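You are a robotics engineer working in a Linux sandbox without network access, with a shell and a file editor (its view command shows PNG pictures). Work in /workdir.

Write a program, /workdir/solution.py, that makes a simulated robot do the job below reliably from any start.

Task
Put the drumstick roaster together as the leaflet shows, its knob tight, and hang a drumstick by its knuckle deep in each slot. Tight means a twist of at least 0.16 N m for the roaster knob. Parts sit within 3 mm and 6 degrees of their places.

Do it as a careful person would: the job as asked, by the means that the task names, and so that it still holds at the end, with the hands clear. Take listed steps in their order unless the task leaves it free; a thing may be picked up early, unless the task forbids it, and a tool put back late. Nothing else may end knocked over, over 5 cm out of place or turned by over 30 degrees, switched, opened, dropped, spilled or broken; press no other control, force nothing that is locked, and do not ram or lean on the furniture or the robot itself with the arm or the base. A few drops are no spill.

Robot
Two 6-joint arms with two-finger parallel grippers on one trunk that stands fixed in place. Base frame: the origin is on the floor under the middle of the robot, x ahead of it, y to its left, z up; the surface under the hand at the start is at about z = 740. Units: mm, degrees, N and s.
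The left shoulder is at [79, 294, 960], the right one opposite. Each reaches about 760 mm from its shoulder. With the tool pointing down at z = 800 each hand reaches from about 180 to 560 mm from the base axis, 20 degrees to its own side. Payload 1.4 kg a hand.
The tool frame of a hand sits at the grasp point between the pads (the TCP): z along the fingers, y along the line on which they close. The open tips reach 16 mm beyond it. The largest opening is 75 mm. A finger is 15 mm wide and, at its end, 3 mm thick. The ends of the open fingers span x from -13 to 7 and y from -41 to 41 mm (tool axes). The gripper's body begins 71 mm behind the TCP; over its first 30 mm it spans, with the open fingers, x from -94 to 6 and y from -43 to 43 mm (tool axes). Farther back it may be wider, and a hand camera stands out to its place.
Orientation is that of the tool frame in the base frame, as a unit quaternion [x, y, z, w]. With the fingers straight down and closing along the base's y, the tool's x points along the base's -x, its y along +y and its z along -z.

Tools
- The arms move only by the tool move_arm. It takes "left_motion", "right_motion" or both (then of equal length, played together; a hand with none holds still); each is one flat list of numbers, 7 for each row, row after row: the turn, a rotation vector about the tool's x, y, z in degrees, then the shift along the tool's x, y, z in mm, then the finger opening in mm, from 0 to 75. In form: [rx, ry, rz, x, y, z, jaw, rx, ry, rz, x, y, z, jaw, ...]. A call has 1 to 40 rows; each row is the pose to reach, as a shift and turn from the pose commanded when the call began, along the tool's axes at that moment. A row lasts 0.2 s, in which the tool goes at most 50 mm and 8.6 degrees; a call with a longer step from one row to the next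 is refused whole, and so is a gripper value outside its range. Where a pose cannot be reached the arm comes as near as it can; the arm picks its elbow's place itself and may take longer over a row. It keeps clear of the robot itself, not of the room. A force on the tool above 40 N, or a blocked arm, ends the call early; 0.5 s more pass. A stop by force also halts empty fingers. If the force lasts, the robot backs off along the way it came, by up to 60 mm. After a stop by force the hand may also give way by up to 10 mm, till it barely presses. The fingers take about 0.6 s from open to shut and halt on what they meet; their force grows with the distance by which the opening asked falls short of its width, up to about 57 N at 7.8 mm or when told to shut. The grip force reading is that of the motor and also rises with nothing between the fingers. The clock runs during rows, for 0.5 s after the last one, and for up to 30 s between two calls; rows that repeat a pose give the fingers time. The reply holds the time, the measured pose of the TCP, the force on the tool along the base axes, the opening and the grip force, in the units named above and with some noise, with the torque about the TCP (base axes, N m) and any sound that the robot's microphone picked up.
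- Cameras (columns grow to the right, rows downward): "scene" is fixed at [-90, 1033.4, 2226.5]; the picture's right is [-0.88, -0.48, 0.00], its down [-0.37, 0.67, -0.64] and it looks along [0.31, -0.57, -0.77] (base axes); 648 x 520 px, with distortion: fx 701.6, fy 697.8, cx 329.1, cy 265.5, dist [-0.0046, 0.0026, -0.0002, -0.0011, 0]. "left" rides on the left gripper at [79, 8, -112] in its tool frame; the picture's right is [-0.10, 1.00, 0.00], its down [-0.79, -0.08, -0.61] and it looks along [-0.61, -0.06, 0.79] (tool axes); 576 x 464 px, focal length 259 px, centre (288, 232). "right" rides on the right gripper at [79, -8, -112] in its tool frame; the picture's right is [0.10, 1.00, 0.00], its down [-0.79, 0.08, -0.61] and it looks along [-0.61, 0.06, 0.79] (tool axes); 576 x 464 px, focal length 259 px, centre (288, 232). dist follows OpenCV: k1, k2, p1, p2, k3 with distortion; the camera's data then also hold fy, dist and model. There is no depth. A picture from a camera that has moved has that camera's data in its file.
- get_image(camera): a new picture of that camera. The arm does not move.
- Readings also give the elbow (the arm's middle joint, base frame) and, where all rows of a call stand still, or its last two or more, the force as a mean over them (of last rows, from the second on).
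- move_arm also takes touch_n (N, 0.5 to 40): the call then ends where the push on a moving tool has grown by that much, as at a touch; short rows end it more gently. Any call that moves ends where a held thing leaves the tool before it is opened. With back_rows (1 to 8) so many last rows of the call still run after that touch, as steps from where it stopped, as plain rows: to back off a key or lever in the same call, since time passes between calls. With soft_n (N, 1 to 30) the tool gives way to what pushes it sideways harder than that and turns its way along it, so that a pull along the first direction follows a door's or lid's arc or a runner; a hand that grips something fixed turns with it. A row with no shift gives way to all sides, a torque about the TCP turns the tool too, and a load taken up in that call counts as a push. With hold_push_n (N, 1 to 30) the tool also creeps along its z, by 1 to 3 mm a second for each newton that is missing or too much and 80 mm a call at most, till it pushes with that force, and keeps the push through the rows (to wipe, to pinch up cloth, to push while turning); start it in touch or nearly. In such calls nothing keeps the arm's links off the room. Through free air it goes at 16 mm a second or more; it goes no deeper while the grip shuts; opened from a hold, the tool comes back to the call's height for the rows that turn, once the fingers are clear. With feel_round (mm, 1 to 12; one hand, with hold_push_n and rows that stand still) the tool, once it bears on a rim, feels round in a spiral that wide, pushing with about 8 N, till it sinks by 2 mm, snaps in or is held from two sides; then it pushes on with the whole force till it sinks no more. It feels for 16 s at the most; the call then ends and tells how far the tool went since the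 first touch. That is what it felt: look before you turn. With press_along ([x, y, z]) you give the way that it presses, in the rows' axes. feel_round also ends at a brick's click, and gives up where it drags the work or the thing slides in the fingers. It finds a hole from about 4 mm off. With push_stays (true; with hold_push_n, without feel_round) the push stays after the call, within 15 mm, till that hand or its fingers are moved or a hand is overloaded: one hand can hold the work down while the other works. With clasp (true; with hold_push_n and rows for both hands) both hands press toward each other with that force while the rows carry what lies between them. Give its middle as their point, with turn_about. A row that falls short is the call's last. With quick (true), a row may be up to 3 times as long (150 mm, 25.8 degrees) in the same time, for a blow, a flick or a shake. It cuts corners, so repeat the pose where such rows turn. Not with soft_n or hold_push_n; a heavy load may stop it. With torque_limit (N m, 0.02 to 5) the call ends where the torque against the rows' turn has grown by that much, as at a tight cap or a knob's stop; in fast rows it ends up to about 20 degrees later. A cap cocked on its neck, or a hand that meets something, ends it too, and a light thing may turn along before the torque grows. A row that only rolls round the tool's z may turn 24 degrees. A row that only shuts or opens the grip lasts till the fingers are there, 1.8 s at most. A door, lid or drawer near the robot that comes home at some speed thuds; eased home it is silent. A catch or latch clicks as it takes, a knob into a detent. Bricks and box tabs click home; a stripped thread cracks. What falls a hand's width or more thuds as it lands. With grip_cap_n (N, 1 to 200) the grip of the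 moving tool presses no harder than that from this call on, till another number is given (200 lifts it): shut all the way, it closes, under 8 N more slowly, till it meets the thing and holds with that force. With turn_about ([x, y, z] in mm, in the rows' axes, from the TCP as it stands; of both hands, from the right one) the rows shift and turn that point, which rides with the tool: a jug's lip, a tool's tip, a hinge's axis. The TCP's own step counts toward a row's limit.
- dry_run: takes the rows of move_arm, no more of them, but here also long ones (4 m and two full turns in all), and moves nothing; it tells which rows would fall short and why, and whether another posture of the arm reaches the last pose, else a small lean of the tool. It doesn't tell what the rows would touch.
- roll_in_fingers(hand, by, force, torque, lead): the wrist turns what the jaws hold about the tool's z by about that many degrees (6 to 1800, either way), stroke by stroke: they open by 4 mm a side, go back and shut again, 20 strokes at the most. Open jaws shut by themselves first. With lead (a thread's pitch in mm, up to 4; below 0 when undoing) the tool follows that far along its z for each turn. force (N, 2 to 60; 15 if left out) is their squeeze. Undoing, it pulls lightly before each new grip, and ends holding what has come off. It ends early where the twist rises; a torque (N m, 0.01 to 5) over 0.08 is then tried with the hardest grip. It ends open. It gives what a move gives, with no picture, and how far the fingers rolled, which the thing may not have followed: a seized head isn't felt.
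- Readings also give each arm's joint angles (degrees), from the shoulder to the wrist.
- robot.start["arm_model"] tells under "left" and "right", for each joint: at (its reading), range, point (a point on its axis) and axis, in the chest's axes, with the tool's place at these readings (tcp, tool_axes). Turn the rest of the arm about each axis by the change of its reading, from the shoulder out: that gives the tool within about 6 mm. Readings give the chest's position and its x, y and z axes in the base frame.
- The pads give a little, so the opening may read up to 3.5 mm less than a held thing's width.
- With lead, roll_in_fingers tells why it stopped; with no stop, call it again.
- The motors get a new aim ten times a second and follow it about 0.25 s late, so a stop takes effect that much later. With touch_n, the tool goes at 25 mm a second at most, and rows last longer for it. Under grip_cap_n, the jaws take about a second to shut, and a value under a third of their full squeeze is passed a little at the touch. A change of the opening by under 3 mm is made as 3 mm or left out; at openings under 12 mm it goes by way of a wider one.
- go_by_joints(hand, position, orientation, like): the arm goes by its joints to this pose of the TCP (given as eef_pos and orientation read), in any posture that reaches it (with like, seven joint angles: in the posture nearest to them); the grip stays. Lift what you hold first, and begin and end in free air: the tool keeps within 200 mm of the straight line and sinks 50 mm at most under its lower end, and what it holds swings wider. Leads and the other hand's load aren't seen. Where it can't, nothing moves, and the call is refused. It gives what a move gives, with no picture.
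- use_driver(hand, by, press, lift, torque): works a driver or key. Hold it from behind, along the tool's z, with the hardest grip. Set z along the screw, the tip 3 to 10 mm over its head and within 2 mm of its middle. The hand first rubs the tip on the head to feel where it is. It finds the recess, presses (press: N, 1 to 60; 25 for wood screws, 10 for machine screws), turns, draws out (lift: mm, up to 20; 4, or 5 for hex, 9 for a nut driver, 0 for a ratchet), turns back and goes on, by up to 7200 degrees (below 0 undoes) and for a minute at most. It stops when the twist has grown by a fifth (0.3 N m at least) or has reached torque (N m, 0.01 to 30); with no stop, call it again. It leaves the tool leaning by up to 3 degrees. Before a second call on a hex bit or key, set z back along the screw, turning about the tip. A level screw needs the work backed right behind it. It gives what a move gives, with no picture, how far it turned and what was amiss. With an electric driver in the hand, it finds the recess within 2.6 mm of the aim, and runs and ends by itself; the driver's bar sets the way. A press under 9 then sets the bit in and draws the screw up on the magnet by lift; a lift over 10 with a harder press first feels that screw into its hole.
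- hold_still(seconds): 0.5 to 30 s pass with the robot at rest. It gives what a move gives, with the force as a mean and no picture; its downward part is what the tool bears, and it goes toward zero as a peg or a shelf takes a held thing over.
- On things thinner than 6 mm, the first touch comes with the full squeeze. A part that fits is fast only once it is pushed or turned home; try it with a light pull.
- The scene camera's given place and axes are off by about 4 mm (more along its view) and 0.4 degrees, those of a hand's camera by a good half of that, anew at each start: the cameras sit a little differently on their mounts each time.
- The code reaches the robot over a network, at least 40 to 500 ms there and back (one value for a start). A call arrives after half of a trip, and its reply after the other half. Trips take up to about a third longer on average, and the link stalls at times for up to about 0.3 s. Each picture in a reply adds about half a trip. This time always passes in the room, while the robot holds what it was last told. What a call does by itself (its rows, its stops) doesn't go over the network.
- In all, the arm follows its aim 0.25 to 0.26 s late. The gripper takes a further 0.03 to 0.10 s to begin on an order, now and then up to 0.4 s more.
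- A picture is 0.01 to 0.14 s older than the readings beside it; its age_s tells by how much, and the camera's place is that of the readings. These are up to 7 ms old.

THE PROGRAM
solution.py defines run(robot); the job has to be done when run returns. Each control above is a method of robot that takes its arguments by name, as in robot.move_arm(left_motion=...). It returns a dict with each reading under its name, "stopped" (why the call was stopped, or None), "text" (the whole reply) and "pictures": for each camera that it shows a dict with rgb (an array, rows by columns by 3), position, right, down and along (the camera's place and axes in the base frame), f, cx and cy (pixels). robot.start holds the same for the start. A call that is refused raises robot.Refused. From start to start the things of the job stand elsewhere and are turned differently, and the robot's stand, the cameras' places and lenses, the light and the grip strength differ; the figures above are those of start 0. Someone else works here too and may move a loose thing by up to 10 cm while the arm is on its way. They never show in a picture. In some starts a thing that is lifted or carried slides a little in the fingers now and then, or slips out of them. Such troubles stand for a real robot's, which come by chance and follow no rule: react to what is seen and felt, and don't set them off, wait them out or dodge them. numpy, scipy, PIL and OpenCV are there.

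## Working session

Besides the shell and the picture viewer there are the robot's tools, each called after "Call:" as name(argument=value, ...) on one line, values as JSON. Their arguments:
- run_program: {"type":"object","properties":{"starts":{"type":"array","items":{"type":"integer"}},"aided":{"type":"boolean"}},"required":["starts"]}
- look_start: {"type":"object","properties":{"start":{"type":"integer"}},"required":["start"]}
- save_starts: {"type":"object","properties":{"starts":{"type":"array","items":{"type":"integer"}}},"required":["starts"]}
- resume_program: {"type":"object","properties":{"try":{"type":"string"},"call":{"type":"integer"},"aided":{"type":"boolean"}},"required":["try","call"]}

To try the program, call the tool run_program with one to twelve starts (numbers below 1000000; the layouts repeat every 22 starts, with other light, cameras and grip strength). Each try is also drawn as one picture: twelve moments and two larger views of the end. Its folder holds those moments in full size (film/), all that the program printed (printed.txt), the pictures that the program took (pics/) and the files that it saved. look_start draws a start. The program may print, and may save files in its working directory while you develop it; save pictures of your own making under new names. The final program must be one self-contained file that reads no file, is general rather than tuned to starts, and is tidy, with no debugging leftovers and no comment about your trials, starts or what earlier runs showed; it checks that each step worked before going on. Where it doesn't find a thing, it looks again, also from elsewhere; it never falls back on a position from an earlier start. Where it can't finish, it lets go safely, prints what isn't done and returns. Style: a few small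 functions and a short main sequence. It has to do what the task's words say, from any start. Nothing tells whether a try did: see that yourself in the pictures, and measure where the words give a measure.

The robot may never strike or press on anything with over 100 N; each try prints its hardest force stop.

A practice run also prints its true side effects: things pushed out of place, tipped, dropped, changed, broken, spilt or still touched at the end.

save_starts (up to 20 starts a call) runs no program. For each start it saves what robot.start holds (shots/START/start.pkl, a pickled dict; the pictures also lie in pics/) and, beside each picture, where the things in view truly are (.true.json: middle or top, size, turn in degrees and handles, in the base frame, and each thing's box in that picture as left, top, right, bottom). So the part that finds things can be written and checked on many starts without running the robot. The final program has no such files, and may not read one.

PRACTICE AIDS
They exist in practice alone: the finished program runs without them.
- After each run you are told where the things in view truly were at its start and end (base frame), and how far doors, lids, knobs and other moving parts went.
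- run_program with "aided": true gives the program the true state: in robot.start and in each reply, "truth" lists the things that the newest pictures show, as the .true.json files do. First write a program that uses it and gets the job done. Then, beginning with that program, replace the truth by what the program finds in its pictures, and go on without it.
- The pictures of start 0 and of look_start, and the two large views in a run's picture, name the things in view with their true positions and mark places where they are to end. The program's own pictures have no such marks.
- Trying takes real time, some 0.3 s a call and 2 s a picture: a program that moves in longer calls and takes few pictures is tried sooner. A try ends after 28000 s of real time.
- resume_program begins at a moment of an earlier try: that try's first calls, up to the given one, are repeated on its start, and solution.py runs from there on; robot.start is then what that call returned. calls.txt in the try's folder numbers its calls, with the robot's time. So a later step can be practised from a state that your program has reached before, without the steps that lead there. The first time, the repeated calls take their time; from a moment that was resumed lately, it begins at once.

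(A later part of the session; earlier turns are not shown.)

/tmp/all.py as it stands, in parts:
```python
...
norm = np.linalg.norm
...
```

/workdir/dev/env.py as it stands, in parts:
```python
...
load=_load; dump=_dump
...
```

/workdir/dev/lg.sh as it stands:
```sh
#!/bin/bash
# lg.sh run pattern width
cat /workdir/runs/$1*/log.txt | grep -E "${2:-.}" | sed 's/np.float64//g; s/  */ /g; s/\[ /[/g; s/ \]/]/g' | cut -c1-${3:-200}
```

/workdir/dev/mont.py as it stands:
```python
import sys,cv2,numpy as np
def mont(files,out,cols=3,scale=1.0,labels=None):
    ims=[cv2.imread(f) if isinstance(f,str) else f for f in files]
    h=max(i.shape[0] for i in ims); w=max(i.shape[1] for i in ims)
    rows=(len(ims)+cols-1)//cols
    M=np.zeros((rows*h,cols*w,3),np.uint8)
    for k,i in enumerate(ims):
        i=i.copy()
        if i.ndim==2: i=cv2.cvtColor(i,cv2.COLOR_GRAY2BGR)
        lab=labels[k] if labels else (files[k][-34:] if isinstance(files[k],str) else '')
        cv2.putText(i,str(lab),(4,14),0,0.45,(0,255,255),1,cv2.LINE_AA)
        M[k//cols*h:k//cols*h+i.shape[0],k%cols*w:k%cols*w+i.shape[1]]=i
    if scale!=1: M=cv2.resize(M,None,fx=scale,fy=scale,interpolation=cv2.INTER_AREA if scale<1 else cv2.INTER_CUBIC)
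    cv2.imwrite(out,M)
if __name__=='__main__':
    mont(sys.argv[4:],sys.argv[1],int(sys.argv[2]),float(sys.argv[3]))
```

```bash
cd /workdir/dev; cat > rad.py <<'E'
"""rad.py RUN from to: true radius of hung sticks over time"""
from env import *
d=sorted(glob.glob(f'/workdir/runs/{sys.argv[1]}*'))[0]
f=open(d+'/rec.pkl','rb'); n=-1; prev={}; w=None
a,b=int(sys.argv[2]),int(sys.argv[3])
while True:
    try: name,k,r=pickle.load(f)
    except EOFError: break
    n+=1
    T=r.get('truth') or []
    for t in T:
        if t['name'].endswith('wheel'): w=t
    if not a<=n<=b or w is None: continue
    out=[]
    for t in T:
        if 'drumstick' in t['name'] and t['centre'][2]>835:
            c=np.array(t['centre'])-w['centre']; rr=norm(c[:2])
            if rr<100:
                v=np.array([rr,np.degrees(np.arctan2(c[1],c[0])),t['centre'][2],t['tilt']])
                p=prev.get(t['name'])
                if p is None or abs(v-p)[0]>1.5 or abs(v-p)[3]>3: out.append(f"{t['name'][:14]} r{v[0]:.0f} a{v[1]:.0f} z{v[2]:.0f} t{v[3]:.0f}"); prev[t['name']]=v
    if out: print(n,name,list(k)[:1],k.get('camera',''),'|'.join(out),'wheel',w['centre'],w['tilt'],round(w['yaw']))
E
python rad.py 037_start65 490 900
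```

```text
494 move_arm ['right_motion']  chicken drumst r97 a4 z862 t0 wheel [418.0, -132.0, 906.0] 0 -86
496 move_arm ['right_motion']  chicken drumst r99 a5 z862 t0 wheel [418.0, -132.0, 906.0] 0 -86
498 move_arm ['right_motion']  chicken drumst r67 a3 z862 t1 wheel [418.0, -132.0, 906.0] 0 -86
501 move_arm ['right_motion']  chicken drumst r69 a5 z860 t2 wheel [418.0, -132.0, 906.0] 1 -86
504 move_arm ['right_motion']  chicken drumst r66 a8 z855 t1 wheel [418.0, -132.0, 906.0] 0 -84
544 move_arm ['right_motion']  chicken drumst r67 a-175 z863 t1 wheel [419.0, -132.0, 906.0] 0 -85
549 move_arm ['right_motion']  chicken drumst r66 a9 z855 t0 wheel [419.0, -132.0, 906.0] 0 -83
550 move_arm ['right_motion']  chicken drumst r68 a-172 z856 t0|chicken drumst r66 a10 z855 t0 wheel [419.0, -132.0, 906.0] 0 -82
551 move_arm ['right_motion']  chicken drumst r68 a-172 z855 t0|chicken drumst r66 a10 z855 t0 wheel [419.0, -132.0, 906.0] 0 -82
552 get_image ['camera'] right chicken drumst r68 a-172 z855 t0|chicken drumst r66 a10 z855 t0 wheel [419.0, -132.0, 906.0] 0 -82
553 get_image ['camera'] left chicken drumst r68 a-172 z855 t0|chicken drumst r66 a10 z855 t0 wheel [419.0, -132.0, 906.0] 0 -82
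554 move_arm ['left_motion']  chicken drumst r68 a-172 z855 t0|chicken drumst r66 a10 z855 t0 wheel [419.0, -132.0, 906.0] 0 -82
555 move_arm ['left_motion']  chicken drumst r68 a-172 z855 t0|chicken drumst r66 a10 z855 t0 wheel [419.0, -132.0, 906.0] 0 -82
556 get_image ['camera'] left chicken drumst r68 a-172 z855 t0|chicken drumst r66 a10 z855 t0 wheel [419.0, -132.0, 906.0] 0 -82
557 move_arm ['left_motion']  chicken drumst r68 a-172 z855 t0|chicken drumst r66 a10 z855 t0 wheel [419.0, -132.0, 906.0] 0 -82
558 get_image ['camera'] left chicken drumst r68 a-172 z855 t0|chicken drumst r66 a10 z855 t0 wheel [419.0, -132.0, 906.0] 0 -82
559 move_arm ['left_motion']  chicken drumst r68 a-172 z855 t0|chicken drumst r66 a10 z855 t0 wheel [419.0, -132.0, 906.0] 0 -82
560 move_arm ['left_motion']  chicken drumst r68 a-172 z855 t0|chicken drumst r66 a10 z855 t0 wheel [419.0, -132.0, 906.0] 0 -82
561 move_arm ['left_motion']  chicken drumst r68 a-172 z855 t0|chicken drumst r66 a10 z855 t0 wheel [419.0, -132.0, 906.0] 0 -82
562 move_arm ['left_motion']  chicken drumst r68 a-172 z855 t0|chicken drumst r66 a10 z855 t0 wheel [419.0, -132.0, 906.0] 0 -82
563 move_arm ['left_motion']  chicken drumst r68 a-172 z855 t0|chicken drumst r66 a10 z855 t0 wheel [419.0, -132.0, 906.0] 0 -82
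564 move_arm ['left_motion']  chicken drumst r68 a-172 z855 t0|chicken drumst r66 a10 z855 t0 wheel [419.0, -132.0, 906.0] 0 -82
565 move_arm ['left_motion']  chicken drumst r68 a-172 z855 t0|chicken drumst r66 a10 z855 t0 wheel [419.0, -132.0, 906.0] 0 -82
566 move_arm ['left_motion']  chicken drumst r68 a-172 z855 t0|chicken drumst r66 a10 z855 t0 wheel [419.0, -132.0, 906.0] 0 -82
567 move_arm ['right_motion']  chicken drumst r68 a-172 z855 t0|chicken drumst r66 a10 z855 t0 wheel [419.0, -132.0, 906.0] 0 -82
568 move_arm ['left_motion']  chicken drumst r68 a-172 z855 t0|chicken drumst r66 a10 z855 t0 wheel [419.0, -132.0, 906.0] 0 -82
569 move_arm ['right_motion']  chicken drumst r68 a-172 z855 t0|chicken drumst r66 a10 z855 t0 wheel [419.0, -132.0, 906.0] 0 -82
570 get_image ['camera'] right chicken drumst r68 a-172 z855 t0|chicken drumst r66 a10 z855 t0 wheel [419.0, -132.0, 906.0] 0 -82
571 move_arm ['right_motion']  chicken drumst r68 a-172 z855 t0|chicken drumst r66 a10 z855 t0 wheel [419.0, -132.0, 906.0] 0 -82
572 move_arm ['right_motion']  chicken drumst r68 a-172 z855 t0|chicken drumst r66 a10 z855 t0 wheel [419.0, -132.0, 906.0] 0 -82
573 move_arm ['right_motion']  chicken drumst r68 a-172 z855 t0|chicken drumst r66 a10 z855 t0 wheel [419.0, -132.0, 906.0] 0 -82
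574 move_arm ['right_motion']  chicken drumst r68 a-172 z855 t0|chicken drumst r66 a10 z855 t0 wheel [419.0, -132.0, 906.0] 0 -82
575 move_arm ['right_motion']  chicken drumst r68 a-172 z855 t0|chicken drumst r66 a10 z855 t0 wheel [419.0, -132.0, 906.0] 0 -82
576 get_image ['camera'] right chicken drumst r68 a-172 z855 t0|chicken drumst r66 a10 z855 t0 wheel [419.0, -132.0, 906.0] 0 -82
577 move_arm ['right_motion']  chicken drumst r68 a-172 z855 t0|chicken drumst r66 a10 z855 t0 wheel [419.0, -132.0, 906.0] 0 -82
578 move_arm ['right_motion']  chicken drumst r68 a-172 z855 t0|chicken drumst r66 a10 z855 t0 wheel [419.0, -132.0, 906.0] 0 -82
579 move_arm ['right_motion']  chicken drumst r68 a-172 z855 t0|chicken drumst r66 a10 z855 t0 wheel [419.0, -132.0, 906.0] 0 -82
580 move_arm ['left_motion']  chicken drumst r68 a-172 z855 t0|chicken drumst r66 a10 z855 t0 wheel [419.0, -132.0, 906.0] 0 -82
581 move_arm ['left_motion']  chicken drumst r68 a-172 z855 t0|chicken drumst r66 a10 z855 t0 wheel [419.0, -132.0, 906.0] 0 -82
582 move_arm ['left_motion']  chicken drumst r68 a-172 z855 t0|chicken drumst r66 a10 z855 t0 wheel [419.0, -132.0, 906.0] 0 -82
583 move_arm ['right_motion']  chicken drumst r68 a-172 z855 t0|chicken drumst r66 a10 z855 t0 wheel [419.0, -132.0, 906.0] 0 -82
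584 move_arm ['left_motion']  chicken drumst r68 a-172 z855 t0|chicken drumst r66 a10 z855 t0 wheel [419.0, -132.0, 906.0] 0 -82
585 get_image ['camera'] right chicken drumst r68 a-172 z855 t0|chicken drumst r66 a10 z855 t0 wheel [419.0, -132.0, 906.0] 0 -82
586 get_image ['camera'] left chicken drumst r68 a-172 z855 t0|chicken drumst r66 a10 z855 t0 wheel [419.0, -132.0, 906.0] 0 -82
587 move_arm ['right_motion']  chicken drumst r68 a-172 z855 t0|chicken drumst r66 a10 z855 t0|chicken drumst r97 a53 z862 t1 wheel [419.0, -132.0, 906.0] 0 -82
588 move_arm ['right_motion']  chicken drumst r68 a-172 z855 t0|chicken drumst r66 a10 z855 t0|chicken drumst r97 a54 z864 t0 wheel [419.0, -132.0, 906.0] 0 -82
589 move_arm ['right_motion']  chicken drumst r68 a-172 z855 t0|chicken drumst r66 a10 z855 t0 wheel [419.0, -132.0, 906.0] 0 -82
590 move_arm ['right_motion']  chicken drumst r68 a-172 z855 t0|chicken drumst r66 a10 z855 t0|chicken drumst r98 a53 z865 t1 wheel [419.0, -132.0, 906.0] 0 -82
591 move_arm ['right_motion']  chicken drumst r68 a-171 z855 t0|chicken drumst r66 a10 z856 t0 wheel [419.0, -132.0, 906.0] 0 -82
592 get_image ['camera'] right chicken drumst r68 a-171 z855 t0|chicken drumst r66 a10 z856 t0 wheel [419.0, -132.0, 906.0] 0 -82
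593 get_image ['camera'] left chicken drumst r68 a-171 z855 t0|chicken drumst r66 a10 z856 t0 wheel [419.0, -132.0, 906.0] 0 -82
594 move_arm ['right_motion']  chicken drumst r68 a-171 z855 t0|chicken drumst r66 a10 z855 t0 wheel [419.0, -132.0, 906.0] 0 -82
595 move_arm ['right_motion']  chicken drumst r68 a-171 z856 t0 wheel [419.0, -132.0, 906.0] 0 -82
596 move_arm ['right_motion']  chicken drumst r66 a10 z855 t0 wheel [419.0, -132.0, 906.0] 0 -82
597 move_arm ['right_motion']  chicken drumst r68 a-172 z856 t0|chicken drumst r66 a10 z855 t0 wheel [419.0, -132.0, 906.0] 0 -82
598 get_image ['camera'] right chicken drumst r68 a-172 z856 t0|chicken drumst r66 a10 z855 t0 wheel [419.0, -132.0, 906.0] 0 -82
599 get_image ['camera'] left chicken drumst r68 a-172 z856 t0|chicken drumst r66 a10 z855 t0 wheel [419.0, -132.0, 906.0] 0 -82
600 move_arm ['left_motion']  chicken drumst r68 a-172 z856 t0|chicken drumst r66 a10 z855 t0 wheel [419.0, -132.0, 906.0] 0 -82
601 move_arm ['left_motion']  chicken drumst r68 a-172 z856 t0|chicken drumst r66 a10 z855 t0 wheel [419.0, -132.0, 906.0] 0 -82
602 get_image ['camera'] left chicken drumst r68 a-172 z856 t0|chicken drumst r66 a10 z855 t0 wheel [419.0, -132.0, 906.0] 0 -82
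603 move_arm ['left_motion']  chicken drumst r68 a-172 z856 t0|chicken drumst r66 a10 z855 t0 wheel [419.0, -132.0, 906.0] 0 -82
604 get_image ['camera'] left chicken drumst r68 a-172 z856 t0|chicken drumst r66 a10 z855 t0 wheel [419.0, -132.0, 906.0] 0 -82
605 move_arm ['left_motion']  chicken drumst r68 a-172 z856 t0|chicken drumst r66 a10 z855 t0 wheel [419.0, -132.0, 906.0] 0 -82
606 move_arm ['left_motion']  chicken drumst r68 a-172 z856 t0|chicken drumst r66 a10 z855 t0 wheel [419.0, -132.0, 906.0] 0 -82
607 move_arm ['left_motion']  chicken drumst r68 a-172 z856 t0|chicken drumst r66 a10 z855 t0 wheel [419.0, -132.0, 906.0] 0 -82
608 move_arm ['left_motion']  chicken drumst r68 a-172 z856 t0|chicken drumst r66 a10 z855 t0 wheel [419.0, -132.0, 906.0] 0 -82
609 move_arm ['left_motion']  chicken drumst r68 a-172 z856 t0|chicken drumst r66 a10 z855 t0 wheel [419.0, -132.0, 906.0] 0 -82
610 move_arm ['left_motion']  chicken drumst r68 a-172 z856 t0|chicken drumst r66 a10 z855 t0 wheel [419.0, -132.0, 906.0] 0 -82
611 move_arm ['left_motion']  chicken drumst r68 a-172 z856 t0|chicken drumst r66 a10 z855 t0 wheel [419.0, -132.0, 906.0] 0 -82
612 move_arm ['left_motion']  chicken drumst r68 a-172 z856 t0|chicken drumst r66 a10 z855 t0 wheel [419.0, -132.0, 906.0] 0 -82
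613 move_arm ['right_motion']  chicken drumst r68 a-172 z856 t0|chicken drumst r66 a10 z855 t0 wheel [419.0, -132.0, 906.0] 0 -82
614 move_arm ['left_motion']  chicken drumst r68 a-172 z856 t0|chicken drumst r66 a10 z855 t0 wheel [419.0, -132.0, 906.0] 0 -82
615 move_arm ['right_motion']  chicken drumst r68 a-172 z856 t0|chicken drumst r66 a10 z855 t0 wheel [419.0, -132.0, 906.0] 0 -82
616 get_image ['camera'] right chicken drumst r68 a-172 z856 t0|chicken drumst r66 a10 z855 t0 wheel [419.0, -132.0, 906.0] 0 -82
617 move_arm ['right_motion']  chicken drumst r68 a-172 z856 t0|chicken drumst r66 a10 z855 t0 wheel [419.0, -132.0, 906.0] 0 -82
618 move_arm ['right_motion']  chicken drumst r68 a-172 z856 t0|chicken drumst r66 a10 z855 t0 wheel [419.0, -132.0, 906.0] 0 -82
619 move_arm ['right_motion']  chicken drumst r68 a-172 z856 t0|chicken drumst r66 a10 z855 t0 wheel [419.0, -132.0, 906.0] 0 -82
620 move_arm ['right_motion']  chicken drumst r68 a-172 z856 t0|chicken drumst r66 a10 z855 t0 wheel [419.0, -132.0, 906.0] 0 -82
621 move_arm ['right_motion']  chicken drumst r68 a-172 z856 t0|chicken drumst r66 a10 z855 t0 wheel [419.0, -132.0, 906.0] 0 -82
622 get_image ['camera'] right chicken drumst r68 a-172 z856 t0|chicken drumst r66 a10 z855 t0 wheel [419.0, -132.0, 906.0] 0 -82
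623 move_arm ['right_motion']  chicken drumst r68 a-172 z856 t0|chicken drumst r66 a10 z855 t0 wheel [419.0, -132.0, 906.0] 0 -82
624 move_arm ['right_motion']  chicken drumst r68 a-172 z856 t0|chicken drumst r66 a10 z855 t0 wheel [419.0, -132.0, 906.0] 0 -82
625 move_arm ['right_motion']  chicken drumst r68 a-172 z856 t0|chicken drumst r66 a10 z855 t0 wheel [419.0, -132.0, 906.0] 0 -82
626 move_arm ['right_motion']  chicken drumst r68 a-172 z856 t0|chicken drumst r66 a10 z855 t0 wheel [419.0, -132.0, 906.0] 0 -82
627 move_arm ['left_motion']  chicken drumst r68 a-172 z856 t0|chicken drumst r66 a10 z855 t0 wheel [419.0, -132.0, 906.0] 0 -82
628 move_arm ['left_motion']  chicken drumst r68 a-172 z856 t0|chicken drumst r66 a10 z855 t0 wheel [419.0, -132.0, 906.0] 0 -82
629 move_arm ['left_motion']  chicken drumst r68 a-172 z856 t0|chicken drumst r66 a10 z855 t0 wheel [419.0, -132.0, 906.0] 0 -82
630 move_arm ['right_motion']  chicken drumst r68 a-172 z856 t0|chicken drumst r66 a10 z855 t0 wheel [419.0, -132.0, 906.0] 0 -82
631 move_arm ['left_motion']  chicken drumst r68 a-172 z856 t0|chicken drumst r66 a10 z855 t0 wheel [419.0, -132.0, 906.0] 0 -82
632 get_image ['camera'] right chicken drumst r68 a-172 z856 t0|chicken drumst r66 a10 z855 t0 wheel [419.0, -132.0, 906.0] 0 -82
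633 get_image ['camera'] left chicken drumst r68 a-172 z856 t0|chicken drumst r66 a10 z855 t0 wheel [419.0, -132.0, 906.0] 0 -82
634 move_arm ['right_motion']  chicken drumst r68 a-172 z856 t0|chicken drumst r66 a10 z855 t0 wheel [419.0, -132.0, 906.0] 0 -82
635 move_arm ['right_motion']  chicken drumst r68 a-172 z856 t0|chicken drumst r66 a10 z855 t0 wheel [419.0, -132.0, 906.0] 0 -82
636 move_arm ['right_motion']  chicken drumst r68 a-172 z856 t0|chicken drumst r66 a10 z855 t0 wheel [419.0, -132.0, 906.0] 0 -82
637 move_arm ['right_motion']  chicken drumst r68 a-172 z856 t0|chicken drumst r66 a10 z855 t0 wheel [419.0, -132.0, 906.0] 0 -82
638 move_arm ['right_motion']  chicken drumst r68 a-170 z855 t0|chicken drumst r66 a10 z855 t0 wheel [419.0, -132.0, 906.0] 0 -81
639 get_image ['camera'] right chicken drumst r68 a-170 z855 t0|chicken drumst r66 a10 z855 t0 wheel [419.0, -132.0, 906.0] 0 -81
640 get_image ['camera'] left chicken drumst r68 a-170 z856 t0|chicken drumst r66 a10 z855 t0 wheel [419.0, -132.0, 906.0] 0 -81
641 move_arm ['right_motion']  chicken drumst r68 a-170 z856 t0|chicken drumst r66 a10 z855 t0 wheel [419.0, -132.0, 906.0] 0 -81
642 move_arm ['right_motion']  chicken drumst r68 a-125 z863 t1|chicken drumst r66 a10 z855 t0 wheel [419.0, -132.0, 906.0] 0 -81
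643 move_arm ['right_motion']  chicken drumst r68 a-125 z855 t0|chicken drumst r66 a11 z855 t0 wheel [419.0, -132.0, 906.0] 0 -80
644 move_arm ['right_motion']  chicken drumst r68 a-125 z855 t0|chicken drumst r66 a11 z855 t0 wheel [419.0, -132.0, 906.0] 0 -80
645 get_image ['camera'] right chicken drumst r68 a-125 z855 t0|chicken drumst r66 a11 z855 t0 wheel [419.0, -132.0, 906.0] 0 -80
646 get_image ['camera'] left chicken drumst r68 a-125 z855 t0|chicken drumst r66 a11 z855 t0 wheel [419.0, -132.0, 906.0] 0 -80
647 move_arm ['left_motion']  chicken drumst r68 a-125 z855 t0|chicken drumst r66 a11 z855 t0 wheel [419.0, -132.0, 906.0] 0 -80
648 move_arm ['left_motion']  chicken drumst r68 a-125 z855 t0|chicken drumst r66 a11 z855 t0 wheel [419.0, -132.0, 906.0] 0 -80
649 get_image ['camera'] left chicken drumst r68 a-125 z855 t0|chicken drumst r66 a11 z855 t0 wheel [419.0, -132.0, 906.0] 0 -80
650 move_arm ['left_motion']  chicken drumst r68 a-125 z855 t0|chicken drumst r66 a11 z855 t0 wheel [419.0, -132.0, 906.0] 0 -80
651 get_image ['camera'] left chicken drumst r68 a-125 z855 t0|chicken drumst r66 a11 z855 t0 wheel [419.0, -132.0, 906.0] 0 -80
652 move_arm ['left_motion']  chicken drumst r68 a-125 z855 t0|chicken drumst r66 a11 z855 t0 wheel [419.0, -132.0, 906.0] 0 -80
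653 move_arm ['left_motion']  chicken drumst r68 a-125 z855 t0|chicken drumst r66 a11 z855 t0 wheel [419.0, -132.0, 906.0] 0 -80
654 move_arm ['left_motion']  chicken drumst r68 a-125 z855 t0|chicken drumst r66 a11 z855 t0 wheel [419.0, -132.0, 906.0] 0 -80
655 move_arm ['left_motion']  chicken drumst r68 a-125 z855 t0|chicken drumst r66 a11 z855 t0 wheel [419.0, -132.0, 906.0] 0 -80
656 move_arm ['left_motion']  chicken drumst r68 a-125 z855 t0|chicken drumst r66 a11 z855 t0 wheel [419.0, -132.0, 906.0] 0 -80
657 move_arm ['left_motion']  chicken drumst r68 a-125 z855 t0|chicken drumst r66 a11 z855 t0 wheel [419.0, -132.0, 906.0] 0 -80
658 move_arm ['left_motion']  chicken drumst r68 a-125 z855 t0|chicken drumst r66 a11 z855 t0 wheel [419.0, -132.0, 906.0] 0 -80
659 move_arm ['left_motion']  chicken drumst r68 a-125 z855 t0|chicken drumst r66 a11 z855 t0 wheel [419.0, -132.0, 906.0] 0 -80
660 move_arm ['right_motion']  chicken drumst r68 a-125 z855 t0|chicken drumst r66 a11 z855 t0 wheel [419.0, -132.0, 906.0] 0 -80
< truncated lines 119-236 >
...r67 a150 z855 t0|chicken drumst r74 a57 z855 t0|chicken drumst r67 a-32 z856 t0 wheel [419.0, -131.0, 906.0] 0 -77
824 get_image ['camera'] left chicken drumst r83 a8 z855 t7|chicken drumst r67 a150 z855 t0|chicken drumst r74 a57 z855 t0|chicken drumst r67 a-32 z856 t0 wheel [419.0, -131.0, 906.0] 0 -77
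825 move_arm ['right_motion']  chicken drumst r83 a8 z855 t7|chicken drumst r67 a150 z855 t0|chicken drumst r74 a57 z855 t0|chicken drumst r66 a-32 z856 t0 wheel [419.0, -131.0, 906.0] 0 -77
826 move_arm ['right_motion']  chicken drumst r68 a-123 z855 t0|chicken drumst r83 a8 z855 t7|chicken drumst r67 a150 z856 t0|chicken drumst r74 a57 z855 t0|chicken drumst r67 a-32 z855 t0 wheel [419.0, -131.0, 906.0] 0 -77
827 move_arm ['right_motion']  chicken drumst r83 a8 z855 t7|chicken drumst r67 a150 z855 t0|chicken drumst r74 a57 z855 t0|chicken drumst r67 a-32 z855 t0 wheel [419.0, -131.0, 906.0] 0 -77
828 move_arm ['right_motion']  chicken drumst r83 a8 z855 t7|chicken drumst r67 a150 z855 t0|chicken drumst r74 a57 z855 t0|chicken drumst r67 a-32 z855 t0 wheel [419.0, -131.0, 906.0] 0 -77
829 get_image ['camera'] right chicken drumst r83 a8 z855 t7|chicken drumst r67 a150 z855 t0|chicken drumst r74 a57 z855 t0|chicken drumst r67 a-32 z855 t0 wheel [419.0, -131.0, 906.0] 0 -77
830 get_image ['camera'] left chicken drumst r83 a8 z855 t7|chicken drumst r67 a150 z855 t0|chicken drumst r74 a57 z855 t0|chicken drumst r67 a-32 z855 t0 wheel [419.0, -131.0, 906.0] 0 -77
831 move_arm ['left_motion']  chicken drumst r83 a8 z855 t7|chicken drumst r67 a150 z855 t0|chicken drumst r74 a57 z855 t0|chicken drumst r67 a-32 z855 t0 wheel [419.0, -131.0, 906.0] 0 -77
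832 move_arm ['right_motion']  chicken drumst r83 a8 z855 t7|chicken drumst r67 a150 z855 t0|chicken drumst r74 a57 z855 t0|chicken drumst r67 a-32 z855 t0 wheel [419.0, -131.0, 906.0] 0 -77
833 move_arm ['left_motion']  chicken drumst r83 a8 z855 t7|chicken drumst r67 a150 z855 t0|chicken drumst r74 a57 z855 t0|chicken drumst r67 a-32 z855 t0 wheel [419.0, -131.0, 906.0] 0 -77
834 get_image ['camera'] left chicken drumst r83 a8 z855 t7|chicken drumst r67 a150 z855 t0|chicken drumst r74 a57 z855 t0|chicken drumst r67 a-32 z855 t0 wheel [419.0, -131.0, 906.0] 0 -77
835 move_arm ['left_motion']  chicken drumst r83 a8 z855 t7|chicken drumst r67 a150 z855 t0|chicken drumst r74 a57 z855 t0|chicken drumst r67 a-32 z855 t0 wheel [419.0, -131.0, 906.0] 0 -77
836 get_image ['camera'] left chicken drumst r83 a8 z855 t7|chicken drumst r67 a150 z855 t0|chicken drumst r74 a57 z855 t0|chicken drumst r67 a-32 z855 t0 wheel [419.0, -131.0, 906.0] 0 -77
837 move_arm ['left_motion']  chicken drumst r83 a8 z855 t7|chicken drumst r67 a150 z855 t0|chicken drumst r74 a57 z855 t0|chicken drumst r67 a-32 z855 t0 wheel [419.0, -131.0, 906.0] 0 -77
838 get_image ['camera'] left chicken drumst r83 a8 z855 t7|chicken drumst r67 a150 z855 t0|chicken drumst r74 a57 z855 t0|chicken drumst r67 a-32 z855 t0 wheel [419.0, -131.0, 906.0] 0 -77
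839 move_arm ['left_motion']  chicken drumst r83 a8 z855 t7|chicken drumst r67 a150 z855 t0|chicken drumst r74 a57 z855 t0|chicken drumst r67 a-32 z855 t0 wheel [419.0, -131.0, 906.0] 0 -77
840 get_image ['camera'] left chicken drumst r83 a8 z855 t7|chicken drumst r67 a150 z855 t0|chicken drumst r74 a57 z855 t0|chicken drumst r67 a-32 z855 t0 wheel [419.0, -131.0, 906.0] 0 -77
841 move_arm ['left_motion']  chicken drumst r83 a8 z855 t7|chicken drumst r67 a150 z855 t0|chicken drumst r74 a57 z855 t0|chicken drumst r67 a-32 z855 t0 wheel [419.0, -131.0, 906.0] 0 -77
842 get_image ['camera'] left chicken drumst r83 a8 z855 t7|chicken drumst r67 a150 z855 t0|chicken drumst r74 a57 z855 t0|chicken drumst r67 a-32 z855 t0 wheel [419.0, -131.0, 906.0] 0 -77
843 move_arm ['left_motion']  chicken drumst r83 a8 z855 t7|chicken drumst r67 a150 z855 t0|chicken drumst r74 a57 z855 t0|chicken drumst r67 a-32 z855 t0 wheel [419.0, -131.0, 906.0] 0 -77
844 get_image ['camera'] left chicken drumst r83 a8 z855 t7|chicken drumst r67 a150 z855 t0|chicken drumst r74 a57 z855 t0|chicken drumst r67 a-32 z855 t0 wheel [419.0, -131.0, 906.0] 0 -77
845 move_arm ['left_motion']  chicken drumst r83 a8 z855 t7|chicken drumst r67 a150 z855 t0|chicken drumst r74 a57 z855 t0|chicken drumst r67 a-32 z855 t0 wheel [419.0, -131.0, 906.0] 0 -77
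846 get_image ['camera'] left chicken drumst r83 a8 z855 t7|chicken drumst r67 a150 z855 t0|chicken drumst r74 a57 z855 t0|chicken drumst r67 a-32 z855 t0 wheel [419.0, -131.0, 906.0] 0 -77
847 move_arm ['left_motion']  chicken drumst r83 a8 z855 t7|chicken drumst r67 a150 z855 t0|chicken drumst r74 a57 z855 t0|chicken drumst r67 a-32 z855 t0 wheel [419.0, -131.0, 906.0] 0 -77
848 move_arm ['right_motion']  chicken drumst r83 a8 z855 t7|chicken drumst r67 a150 z855 t0|chicken drumst r74 a57 z855 t0|chicken drumst r67 a-32 z855 t0 wheel [419.0, -131.0, 906.0] 0 -77
849 get_image ['camera'] right chicken drumst r83 a8 z855 t7|chicken drumst r67 a150 z855 t0|chicken drumst r74 a57 z855 t0|chicken drumst r67 a-32 z855 t0 wheel [419.0, -131.0, 906.0] 0 -77
850 move_arm ['right_motion']  chicken drumst r83 a8 z855 t7|chicken drumst r67 a150 z855 t0|chicken drumst r74 a57 z855 t0|chicken drumst r67 a-32 z855 t0 wheel [419.0, -131.0, 906.0] 0 -77
851 get_image ['camera'] right chicken drumst r83 a8 z855 t7|chicken drumst r67 a150 z855 t0|chicken drumst r74 a57 z855 t0|chicken drumst r67 a-32 z855 t0 wheel [419.0, -131.0, 906.0] 0 -77
852 move_arm ['right_motion']  chicken drumst r83 a8 z855 t7|chicken drumst r67 a150 z855 t0|chicken drumst r74 a57 z855 t0|chicken drumst r67 a-32 z855 t0 wheel [419.0, -131.0, 906.0] 0 -77
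853 get_image ['camera'] right chicken drumst r83 a8 z855 t7|chicken drumst r67 a150 z855 t0|chicken drumst r74 a57 z855 t0|chicken drumst r67 a-32 z855 t0 wheel [419.0, -131.0, 906.0] 0 -77
854 move_arm ['right_motion']  chicken drumst r83 a8 z855 t7|chicken drumst r67 a150 z855 t0|chicken drumst r74 a57 z855 t0|chicken drumst r67 a-32 z855 t0 wheel [419.0, -131.0, 906.0] 0 -77
855 get_image ['camera'] right chicken drumst r83 a8 z855 t7|chicken drumst r67 a150 z855 t0|chicken drumst r74 a57 z855 t0|chicken drumst r67 a-32 z855 t0 wheel [419.0, -131.0, 906.0] 0 -77
856 move_arm ['right_motion']  chicken drumst r83 a8 z855 t7|chicken drumst r67 a150 z855 t0|chicken drumst r74 a57 z855 t0|chicken drumst r67 a-32 z855 t0 wheel [419.0, -131.0, 906.0] 0 -77
857 get_image ['camera'] right chicken drumst r83 a8 z855 t7|chicken drumst r67 a150 z855 t0|chicken drumst r74 a57 z855 t0|chicken drumst r67 a-32 z855 t0 wheel [419.0, -131.0, 906.0] 0 -77
858 move_arm ['right_motion']  chicken drumst r83 a8 z855 t7|chicken drumst r67 a150 z855 t0|chicken drumst r74 a57 z855 t0|chicken drumst r67 a-32 z855 t0 wheel [419.0, -131.0, 906.0] 0 -77
859 get_image ['camera'] right chicken drumst r83 a8 z855 t7|chicken drumst r67 a150 z855 t0|chicken drumst r74 a57 z855 t0|chicken drumst r67 a-32 z855 t0 wheel [419.0, -131.0, 906.0] 0 -77
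860 move_arm ['right_motion']  chicken drumst r83 a8 z855 t7|chicken drumst r67 a150 z855 t0|chicken drumst r74 a57 z855 t0|chicken drumst r67 a-32 z855 t0 wheel [419.0, -131.0, 906.0] 0 -77
861 get_image ['camera'] right chicken drumst r83 a8 z855 t7|chicken drumst r67 a150 z855 t0|chicken drumst r74 a57 z855 t0|chicken drumst r67 a-32 z855 t0 wheel [419.0, -131.0, 906.0] 0 -77
862 move_arm ['right_motion']  chicken drumst r83 a8 z855 t7|chicken drumst r67 a150 z855 t0|chicken drumst r74 a57 z855 t0|chicken drumst r67 a-32 z855 t0 wheel [419.0, -131.0, 906.0] 0 -77
863 get_image ['camera'] right chicken drumst r83 a8 z855 t7|chicken drumst r67 a150 z855 t0|chicken drumst r74 a57 z855 t0|chicken drumst r67 a-32 z855 t0 wheel [419.0, -131.0, 906.0] 0 -77
864 move_arm ['right_motion']  chicken drumst r83 a8 z855 t7|chicken drumst r67 a150 z855 t0|chicken drumst r74 a57 z855 t0|chicken drumst r67 a-32 z855 t0 wheel [419.0, -131.0, 906.0] 0 -77
865 get_image ['camera'] right chicken drumst r83 a8 z855 t7|chicken drumst r67 a150 z855 t0|chicken drumst r74 a57 z855 t0|chicken drumst r67 a-32 z855 t0 wheel [419.0, -131.0, 906.0] 0 -77
866 move_arm ['right_motion']  chicken drumst r83 a8 z855 t7|chicken drumst r67 a150 z855 t0|chicken drumst r74 a57 z855 t0|chicken drumst r67 a-32 z855 t0 wheel [419.0, -131.0, 906.0] 0 -77
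867 move_arm ['right_motion']  chicken drumst r83 a8 z855 t7|chicken drumst r67 a150 z855 t0|chicken drumst r74 a57 z855 t0|chicken drumst r67 a-32 z855 t0 wheel [419.0, -131.0, 906.0] 0 -77
868 move_arm ['right_motion']  chicken drumst r83 a8 z855 t7|chicken drumst r67 a150 z855 t0|chicken drumst r74 a57 z855 t0|chicken drumst r67 a-32 z855 t0 wheel [419.0, -131.0, 906.0] 0 -77
869 get_image ['camera'] right chicken drumst r83 a8 z855 t7|chicken drumst r67 a150 z855 t0|chicken drumst r74 a57 z855 t0|chicken drumst r67 a-32 z855 t0 wheel [419.0, -131.0, 906.0] 0 -77
870 move_arm ['right_motion']  chicken drumst r83 a8 z855 t7|chicken drumst r67 a150 z855 t0|chicken drumst r74 a57 z855 t0|chicken drumst r67 a-32 z855 t0 wheel [419.0, -131.0, 906.0] 0 -77
871 get_image ['camera'] right chicken drumst r83 a8 z855 t7|chicken drumst r67 a150 z855 t0|chicken drumst r74 a57 z855 t0|chicken drumst r67 a-32 z855 t0 wheel [419.0, -131.0, 906.0] 0 -77
872 move_arm ['right_motion']  chicken drumst r83 a8 z855 t7|chicken drumst r67 a150 z855 t0|chicken drumst r74 a57 z855 t0|chicken drumst r67 a-32 z855 t0 wheel [419.0, -131.0, 906.0] 0 -77
873 move_arm ['right_motion']  chicken drumst r83 a8 z855 t7|chicken drumst r67 a150 z855 t0|chicken drumst r74 a57 z855 t0|chicken drumst r67 a-32 z855 t0 wheel [419.0, -131.0, 906.0] 0 -77
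874 move_arm ['right_motion']  chicken drumst r83 a8 z855 t7|chicken drumst r67 a150 z855 t0|chicken drumst r74 a57 z855 t0|chicken drumst r67 a-32 z855 t0 wheel [419.0, -131.0, 906.0] 0 -77
875 move_arm ['right_motion']  chicken drumst r83 a8 z855 t7|chicken drumst r67 a150 z856 t0|chicken drumst r74 a57 z855 t0|chicken drumst r67 a-32 z855 t0 wheel [419.0, -131.0, 906.0] 0 -77
876 move_arm ['right_motion']  chicken drumst r83 a8 z855 t7|chicken drumst r67 a150 z855 t0|chicken drumst r74 a57 z855 t0|chicken drumst r67 a-32 z855 t0 wheel [419.0, -131.0, 906.0] 0 -77
877 move_arm ['right_motion']  chicken drumst r69 a-124 z857 t1|chicken drumst r83 a8 z854 t7|chicken drumst r68 a150 z856 t1|chicken drumst r74 a57 z854 t1|chicken drumst r66 a-32 z855 t1 wheel [421.0, -130.0, 906.0] 1 -77
878 move_arm ['right_motion']  chicken drumst r69 a-124 z857 t2|chicken drumst r83 a8 z853 t7|chicken drumst r68 a150 z857 t2|chicken drumst r72 a57 z854 t2|chicken drumst r66 a-33 z855 t2 wheel [422.0, -130.0, 906.0] 2 -78
879 move_arm ['right_motion']  chicken drumst r68 a-124 z855 t0|chicken drumst r83 a8 z855 t7|chicken drumst r68 a149 z855 t0|chicken drumst r66 a-32 z855 t0 wheel [419.0, -131.0, 906.0] 0 -78
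880 move_arm ['right_motion']  chicken drumst r68 a-124 z855 t0|chicken drumst r83 a8 z855 t7|chicken drumst r68 a149 z855 t0|chicken drumst r66 a-32 z855 t0 wheel [419.0, -131.0, 906.0] 0 -78
881 move_arm ['left_motion']  chicken drumst r68 a-124 z855 t0|chicken drumst r83 a8 z855 t7|chicken drumst r68 a149 z855 t0|chicken drumst r66 a-32 z855 t0 wheel [419.0, -131.0, 906.0] 0 -78
882 get_image ['camera'] right chicken drumst r68 a-124 z855 t0|chicken drumst r83 a8 z855 t7|chicken drumst r68 a149 z855 t0|chicken drumst r66 a-32 z855 t0 wheel [419.0, -131.0, 906.0] 0 -78
883 get_image ['camera'] left chicken drumst r68 a-124 z855 t0|chicken drumst r83 a8 z855 t7|chicken drumst r68 a149 z855 t0|chicken drumst r66 a-32 z855 t0 wheel [419.0, -131.0, 906.0] 0 -78
884 move_arm ['right_motion']  chicken drumst r68 a-124 z855 t0|chicken drumst r83 a8 z855 t7|chicken drumst r68 a149 z855 t0|chicken drumst r96 a59 z854 t2|chicken drumst r66 a-32 z855 t0 wheel [419.0, -131.0, 906.0] 0 -78
885 move_arm ['right_motion']  chicken drumst r68 a-124 z855 t0|chicken drumst r83 a8 z855 t7|chicken drumst r68 a149 z855 t0|chicken drumst r96 a59 z854 t2|chicken drumst r66 a-32 z855 t0 wheel [419.0, -131.0, 906.0] 0 -78
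886 move_arm ['right_motion']  chicken drumst r68 a-124 z855 t0|chicken drumst r83 a8 z855 t7|chicken drumst r68 a149 z855 t0|chicken drumst r100 a57 z862 t1|chicken drumst r66 a-32 z855 t0 wheel [419.0, -131.0, 906.0] 0 -78
887 move_arm ['right_motion']  chicken drumst r68 a-167 z855 t0|chicken drumst r83 a8 z855 t8|chicken drumst r68 a148 z855 t0|chicken drumst r66 a-80 z855 t0 wheel [419.0, -132.0, 906.0] 0 -78
888 get_image ['camera'] right chicken drumst r68 a-167 z855 t0|chicken drumst r83 a8 z855 t8|chicken drumst r68 a148 z855 t0|chicken drumst r66 a-80 z855 t0 wheel [419.0, -132.0, 906.0] 0 -78
889 get_image ['camera'] left chicken drumst r68 a-167 z855 t0|chicken drumst r83 a8 z855 t7|chicken drumst r68 a148 z855 t0|chicken drumst r66 a-80 z855 t0 wheel [419.0, -132.0, 906.0] 0 -78
890 move_arm ['right_motion']  chicken drumst r68 a-167 z855 t0|chicken drumst r83 a8 z855 t7|chicken drumst r68 a148 z855 t0|chicken drumst r66 a-80 z855 t0 wheel [419.0, -132.0, 906.0] 0 -78
891 move_arm ['right_motion']  chicken drumst r84 a8 z855 t7|chicken drumst r67 a148 z855 t0 wheel [418.0, -132.0, 906.0] 0 -78
892 move_arm ['right_motion']  chicken drumst r83 a8 z855 t7|chicken drumst r68 a149 z855 t0|chicken drumst r66 a59 z855 t0 wheel [419.0, -131.0, 906.0] 0 -78
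893 move_arm ['right_motion']  chicken drumst r67 a-123 z855 t0|chicken drumst r83 a8 z855 t7|chicken drumst r68 a149 z855 t0|chicken drumst r66 a59 z855 t0 wheel [419.0, -131.0, 906.0] 0 -78
894 get_image ['camera'] right chicken drumst r67 a-123 z855 t0|chicken drumst r83 a8 z855 t7|chicken drumst r68 a149 z855 t0|chicken drumst r66 a59 z855 t0 wheel [419.0, -131.0, 906.0] 0 -78
895 get_image ['camera'] left chicken drumst r67 a-123 z855 t0|chicken drumst r83 a8 z855 t7|chicken drumst r68 a149 z855 t0|chicken drumst r66 a59 z855 t0 wheel [419.0, -131.0, 906.0] 0 -78
896 hold_still ['seconds']  chicken drumst r67 a-123 z855 t0|chicken drumst r83 a8 z855 t7|chicken drumst r68 a149 z855 t0|chicken drumst r66 a59 z855 t0 wheel [419.0, -131.0, 906.0] 0 -78
897 hold_still ['seconds']  chicken drumst r67 a-123 z855 t0|chicken drumst r83 a8 z855 t7|chicken drumst r68 a149 z855 t0|chicken drumst r66 a59 z855 t0 wheel [419.0, -131.0, 906.0] 0 -78
898 move_arm ['left_motion']  chicken drumst r67 a-123 z855 t0|chicken drumst r83 a8 z855 t7|chicken drumst r68 a149 z855 t0|chicken drumst r66 a59 z855 t0 wheel [419.0, -131.0, 906.0] 0 -78
899 move_arm ['right_motion']  chicken drumst r67 a-123 z855 t0|chicken drumst r83 a8 z855 t7|chicken drumst r68 a149 z855 t0|chicken drumst r66 a59 z855 t0 wheel [419.0, -131.0, 906.0] 0 -78
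900 move_arm ['left_motion']  chicken drumst r67 a-123 z855 t0|chicken drumst r83 a8 z855 t7|chicken drumst r68 a149 z855 t0|chicken drumst r66 a59 z855 t0 wheel [419.0, -131.0, 906.0] 0 -78
```

```bash
cd /workdir/dev; cat > rad.py <<'E'
"""rad.py RUN : changes of the true radius of hung sticks (by slot direction)"""
from env import *
for d in sorted(glob.glob(f'/workdir/runs/{sys.argv[1]}*')):
    f=open(d+'/rec.pkl','rb'); n=-1; prev={}; w=None; out=[]
    while True:
        try: name,k,r=pickle.load(f)
        except EOFError: break
        n+=1
        T=r.get('truth') or []
        for t in T:
            if t['name'].endswith('wheel'): w=t
        if w is None or w['centre'][2]<890: continue
        for t in T:
            if 'drumstick' in t['name'] and 850<t['centre'][2]<858:
                c=np.array(t['centre'])-w['centre']; rr=norm(c[:2])
                if rr<92:
                    s=round((np.degrees(np.arctan2(c[1],c[0]))-w['yaw'])/45)%8
                    if s in prev and abs(rr-prev[s][0])>3.5: out.append(f"{prev[s][1]}-{n}:{name[:4]}{list(k)[0][:1]} s{s} r{prev[s][0]:.0f}>{rr:.0f}")
                    prev[s]=(rr if s not in prev or abs(rr-prev[s][0])>3.5 else prev[s][0],n)
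    print(d[-11:],' | '.join(out)[:500],' END',sorted(round(v[0]) for v in prev.values()))
E
python rad.py 03
```

```text
033_start24 635-636:mover s2 r66>63 | 681-682:mover s2 r63>66  END [65, 65, 66, 66, 67, 67, 67, 67]
033_start27   END [65, 65, 66, 66, 67, 67, 67, 68]
033_start28 797-809:mover s6 r72>67  END [65, 66, 66, 67, 67, 67, 67, 68]
033_start29   END []
033_start45   END [65, 66, 66, 66, 67, 67, 67, 68]
/033_start9   END [65, 65, 66, 66, 67, 67, 67, 67]
034_start29   END [66, 66, 67]
035_start52 584-585:mover s2 r67>64 | 591-689:movel s3 r66>62 | 694-695:movel s3 r62>67 | 735-736:mover s2 r64>68  END [66, 66, 67, 67, 67, 67, 68, 68]
035_start54 545-546:mover s2 r66>63  END [63, 65, 66]
035_start55   END [65, 66, 66, 66, 66, 67, 67, 67]
035_start56   END [65, 66, 66, 66, 66, 67, 67, 67]
035_start58   END [65, 65, 65, 66, 66, 67, 68, 68]
035_start59   END [65, 66, 66, 66, 66, 67, 67, 67]
036_start54   END [66, 66, 66, 66, 67, 67, 68, 68]
036_start60   END [66, 66, 66, 66, 66, 66, 67, 67]
036_start61 750-751:mover s4 r66>71 | 750-752:mover s3 r66>71 | 840-841:movel s7 r67>80 | 840-841:movel s3 r71>64 | 840-841:movel s0 r66>86 | 841-842:movel s7 r80>75 | 841-842:movel s3 r64>69 | 841-842:movel s0 r86>78 | 895-907:mover s7 r75>68 | 924-938:mover s0 r78>66  END [66, 66, 66, 67, 67, 68, 69, 71]
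036_start62   END [66, 66, 66, 66, 67, 67, 67, 67]
036_start64   END [66, 66, 66, 66, 66, 67, 67, 67]
036_start65   END []
037_start65 736-737:mover s2 r66>82 | 736-737:mover s3 r66>71 | 878-892:mover s3 r71>66  END [65, 66, 66, 67, 68, 68, 68, 82]
037_start66   END [65, 65, 66, 66, 66, 66, 67, 67]
037_start67   END [65, 67, 67, 67, 67, 67, 68, 68]
037_start68   END [65, 66, 66, 66, 66, 67, 67, 68]
037_start71   END [66, 66, 66, 66, 67, 67, 67, 69]
037_start72   END [65, 65, 66, 66, 66, 66, 67, 67]
```

```bash
cd /workdir/dev; cat > around.py <<'E'
"""around.py RUN from to"""
from env import *
d=sorted(glob.glob(f'/workdir/runs/{sys.argv[1]}*'))[0]
f=open(d+'/rec.pkl','rb'); n=-1
a,b=int(sys.argv[2]),int(sys.argv[3])
while n<b:
    try: name,k,r=pickle.load(f)
    except EOFError: break
    n+=1
    if n<a or name=='get_image': continue
    T=r.get('truth') or []
    w=[t for t in T if t['name'].endswith('wheel')]; p=[t for t in T if t['name'].endswith('roaster pan')]
    key=list(k)[0]; side=key.split('_')[0]
    st=[]
    for t in T:
        if w and 'drumstick' in t['name'] and t['centre'][2]>835:
            c=np.array(t['centre'])-w[0]['centre']
            if norm(c[:2])<130: st.append(f"a{np.degrees(np.arctan2(c[1],c[0])):.0f}r{norm(c[:2]):.0f}z{t['centre'][2]:.0f}t{t['tilt']:.0f}")
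    print(n,side,len(k[key])//7 if 'motion' in key else '',r.get(side+'_eef_pos'),r.get(side+'_wrist_force'),r.get(side+'_grip_width'),'W',w and (w[0]['centre'],w[0]['tilt'],round(w[0]['yaw'])),'P',p and (p[0]['centre'],p[0]['tilt'],round(p[0]['yaw'])),' '.join(sorted(st)))
E
python around.py 037_start65 731 741; echo;  python around.py 036_start61 746 754; echo; python around.py 036_start61 837 844; ./lg.sh 036_start61 'HANG|HUNG|deep|slid|mouth|askew|TROUBLE' 150 | sed -n '/^\[7[2-9]/,/^\[9/p' | head -40
```

```text
731 right 5 [327.3, -74.2, 924.3] [-0.6, -0.4, -0.8] 21.3 W ([418.0, -132.0, 906.0], 0, -79) P ([418.0, -132.0, 758.0], 0, -80) a-123r67z855t0 a-168r67z856t0 a-34r66z855t0 a12r66z855t0 a148r103z868t3 a56r66z855t0
732 right 10 [327.2, -71.9, 924.3] [-0.4, -0.4, -1.7] 21.3 W ([418.0, -132.0, 906.0], 0, -79) P ([418.0, -132.0, 758.0], 0, -80) a-123r67z855t0 a-168r67z856t0 a-34r66z855t0 a12r66z855t0 a148r105z867t3 a56r66z855t0
733 right 10 [327.9, -73.6, 923.7] [0.5, 0.5, -1.7] 21.3 W ([418.0, -132.0, 906.0], 0, -79) P ([418.0, -132.0, 758.0], 0, -80) a-123r67z855t0 a-168r67z856t0 a-34r66z855t0 a12r66z855t0 a148r104z867t4 a56r66z855t0
734 right 29 [361.0, -94.6, 924.4] [0.1, 1.7, -1.4] 21.3 W ([418.0, -132.0, 906.0], 0, -77) P ([418.0, -132.0, 758.0], 0, -80) a-122r68z855t0 a-166r68z856t0 a-33r67z855t0 a148r65z868t4 a14r67z855t0 a58r66z855t0
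737 right 6 [362.1, -93.5, 923.9] [-1.0, 0.1, -0.4] 21.3 W ([419.0, -131.0, 906.0], 0, -75) P ([418.0, -132.0, 758.0], 0, -80) a-121r66z856t2 a-164r68z856t0 a-31r66z856t2 a147r66z867t5 a16r82z856t4 a61r71z856t3
738 right 4 [361.1, -94.5, 922.3] [0.4, 0.8, -1.4] 21.3 W ([419.0, -131.0, 906.0], 0, -75) P ([418.0, -132.0, 758.0], 0, -80) a-121r68z855t0 a-165r67z856t0 a-30r67z855t0 a11r84z855t5 a148r66z865t4 a58r73z855t0
739 right 1 [360.6, -93.2, 922.3] [-0.3, 0.2, -0.1] 38.4 W ([419.0, -131.0, 906.0], 0, -75) P ([418.0, -132.0, 758.0], 0, -80) a-121r68z855t0 a-165r67z855t0 a-30r67z855t0 a10r83z855t7 a151r68z856t2 a58r73z855t0
740 right 9 [336.4, -111.2, 973.2] [0.1, 0.0, -0.8] 38.4 W ([419.0, -131.0, 906.0], 0, -75) P ([418.0, -132.0, 758.0], 0, -80) a-121r68z855t0 a-165r67z855t0 a-30r67z855t0 a10r83z855t7 a152r67z855t0 a59r74z855t0

746 right 10 [384.3, -182.5, 921.6] [-1.4, -0.3, 0.2] 20.7 W ([375.0, -82.0, 906.0], 0, -81) P ([375.0, -82.0, 758.0], 0, -79) a-125r67z856t0 a-171r66z855t0 a-83r101z866t1 a54r67z855t0 a98r67z855t0 a9r67z855t0
747 right 28 [381.6, -146.7, 922.2] [0.8, 0.1, -1.5] 20.7 W ([375.0, -82.0, 906.0], 0, -81) P ([375.0, -82.0, 758.0], 0, -79) a-125r67z856t0 a-171r67z855t0 a-80r66z866t1 a54r66z855t0 a98r67z855t0 a9r67z855t0
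750 right 6 [381.0, -147.4, 917.8] [-0.8, -0.1, -1.8] 20.7 W ([375.0, -82.0, 906.0], 0, -81) P ([375.0, -82.0, 758.0], 0, -79) a-125r67z856t0 a-171r67z855t0 a-81r66z862t1 a54r67z855t0 a98r67z855t0 a9r67z855t0
751 right 4 [384.5, -146.0, 918.4] [0.8, 1.4, -0.6] 21.0 W ([375.0, -80.0, 906.0], 1, -79) P ([375.0, -82.0, 758.0], 0, -79) a-123r64z856t3 a-169r66z856t2 a-79r67z862t1 a11r66z856t3 a58r70z864t3 a98r71z856t6
752 right 1 [384.2, -145.4, 918.3] [0.0, -0.8, 0.7] 37.8 W ([375.0, -81.0, 906.0], 0, -79) P ([375.0, -82.0, 758.0], 0, -79) a-123r67z855t0 a-169r66z856t0 a-79r66z856t0 a102r71z856t0 a10r67z855t0 a57r71z855t0
753 right 9 [358.3, -153.6, 968.0] [0.2, 0.1, -1.5] 37.8 W ([375.0, -81.0, 906.0], 0, -79) P ([375.0, -82.0, 758.0], 0, -79) a-123r67z855t0 a-169r66z855t0 a-79r66z855t0 a101r70z855t0 a10r67z855t0 a57r71z855t0

837 left 10 [298.2, -20.5, 916.4] [-0.4, -0.6, -1.3] 21.6 W ([375.0, -81.0, 906.0], 0, -79) P ([375.0, -82.0, 758.0], 0, -79) a-123r67z855t0 a-169r66z856t0 a-32r67z855t0 a-79r66z855t0 a101r70z856t0 a10r67z855t0 a147r102z864t2 a57r71z855t0
838 left 29 [327.1, -40.2, 915.1] [-0.1, 0.2, -0.4] 21.6 W ([375.0, -81.0, 906.0], 0, -78) P ([375.0, -82.0, 758.0], 0, -79) a-123r67z855t0 a-168r66z856t0 a-32r67z855t0 a-79r66z855t0 a102r70z856t0 a10r67z855t0 a148r68z863t2 a57r70z855t0
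841 left 6 [327.6, -42.1, 915.0] [1.2, -0.2, -1.5] 21.6 W ([376.0, -83.0, 906.0], 0, -79) P ([375.0, -82.0, 758.0], 0, -79) a-127r80z856t7 a-168r66z856t0 a-31r71z856t6 a-82r86z857t9 a101r70z856t1 a13r66z856t4 a147r67z863t1 a57r64z856t5
842 left 4 [327.1, -41.6, 914.1] [0.4, 0.1, -0.1] 21.6 W ([376.0, -83.0, 906.0], 0, -79) P ([375.0, -82.0, 758.0], 0, -79) a-125r75z855t0 a-169r66z855t0 a-33r69z855t0 a-79r78z856t2 a101r70z856t0 a11r66z855t0 a148r67z862t1 a56r69z856t0
843 left 1 [326.6, -42.1, 914.3] [1.0, -0.9, 0.6] 38.6 W ([376.0, -83.0, 906.0], 0, -79) P ([375.0, -82.0, 758.0], 0, -79) a-125r75z855t0 a-168r66z855t0 a-33r69z855t0 a-80r79z855t0 a101r70z855t0 a11r66z855t0 a148r67z855t0 a56r68z855t0
844 left 9 [326.5, 2.5, 953.2] [0.0, 0.0, -0.2] 38.6 W ([376.0, -83.0, 906.0], 0, -79) P ([375.0, -82.0, 758.0], 0, -79) a-125r75z855t0 a-168r66z855t0 a-33r69z855t0 a-80r79z855t0 a101r70z856t0 a11r66z855t0 a148r67z855t0 a56r68z855t0
[723 1656s 188c] HANG slot 6 lean 30.0
[746 1711s 191c] mouth [-1.01 -0.11 -0.26 0.14 -0.14 0.03] hold [0.25 -0.13 6.86]
[747 1718s 191c] slid 4 64.18 5.8
[749 1718s 197c] deep 64.93 lean 0.89
[749 1718s 197c] askew -2.12
[755 1731s 198c] HUNG 6 65.84 [-0.98 0.33 -1.61 -0.09 -0.07 0.]
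[768 1763s 199c] HANG slot 7 lean 30.0
[791 1815s 204c] mouth [-0.7 0.68 -1.38 -0.14 -0.08 0.08] hold [1.27 -0.49 7.84]
[792 1822s 204c] slid 4 64.62 3.75
[794 1822s 205c] deep 65.28 lean 0.9
[794 1822s 205c] askew 0.08
[800 1830s 205c] HUNG 7 66.63 [0.1 -0.01 -0.71 0.17 -0.1 -0.]
[813 1858s 206c] HANG slot 3 lean 45.0
[837 1924s 212c] mouth [-0.77 -0.54 -0.25 -0.02 0.14 0.06] hold [0.62 -0.63 6.21]
[838 1931s 212c] slid 4 65.27 3.69
[840 1931s 219c] deep 66.17 lean 1.12
[840 1931s 219c] askew 0.95
[846 1944s 219c] HUNG 3 66.71 [-0.98 -0.53 -1.81 0.17 0.08 -0.]
[903 2065s 228c] mouth [0.31 -0.28 -0.08 0.01 0.05 -0.14] hold [-1.38 -0.5 12.32]
```

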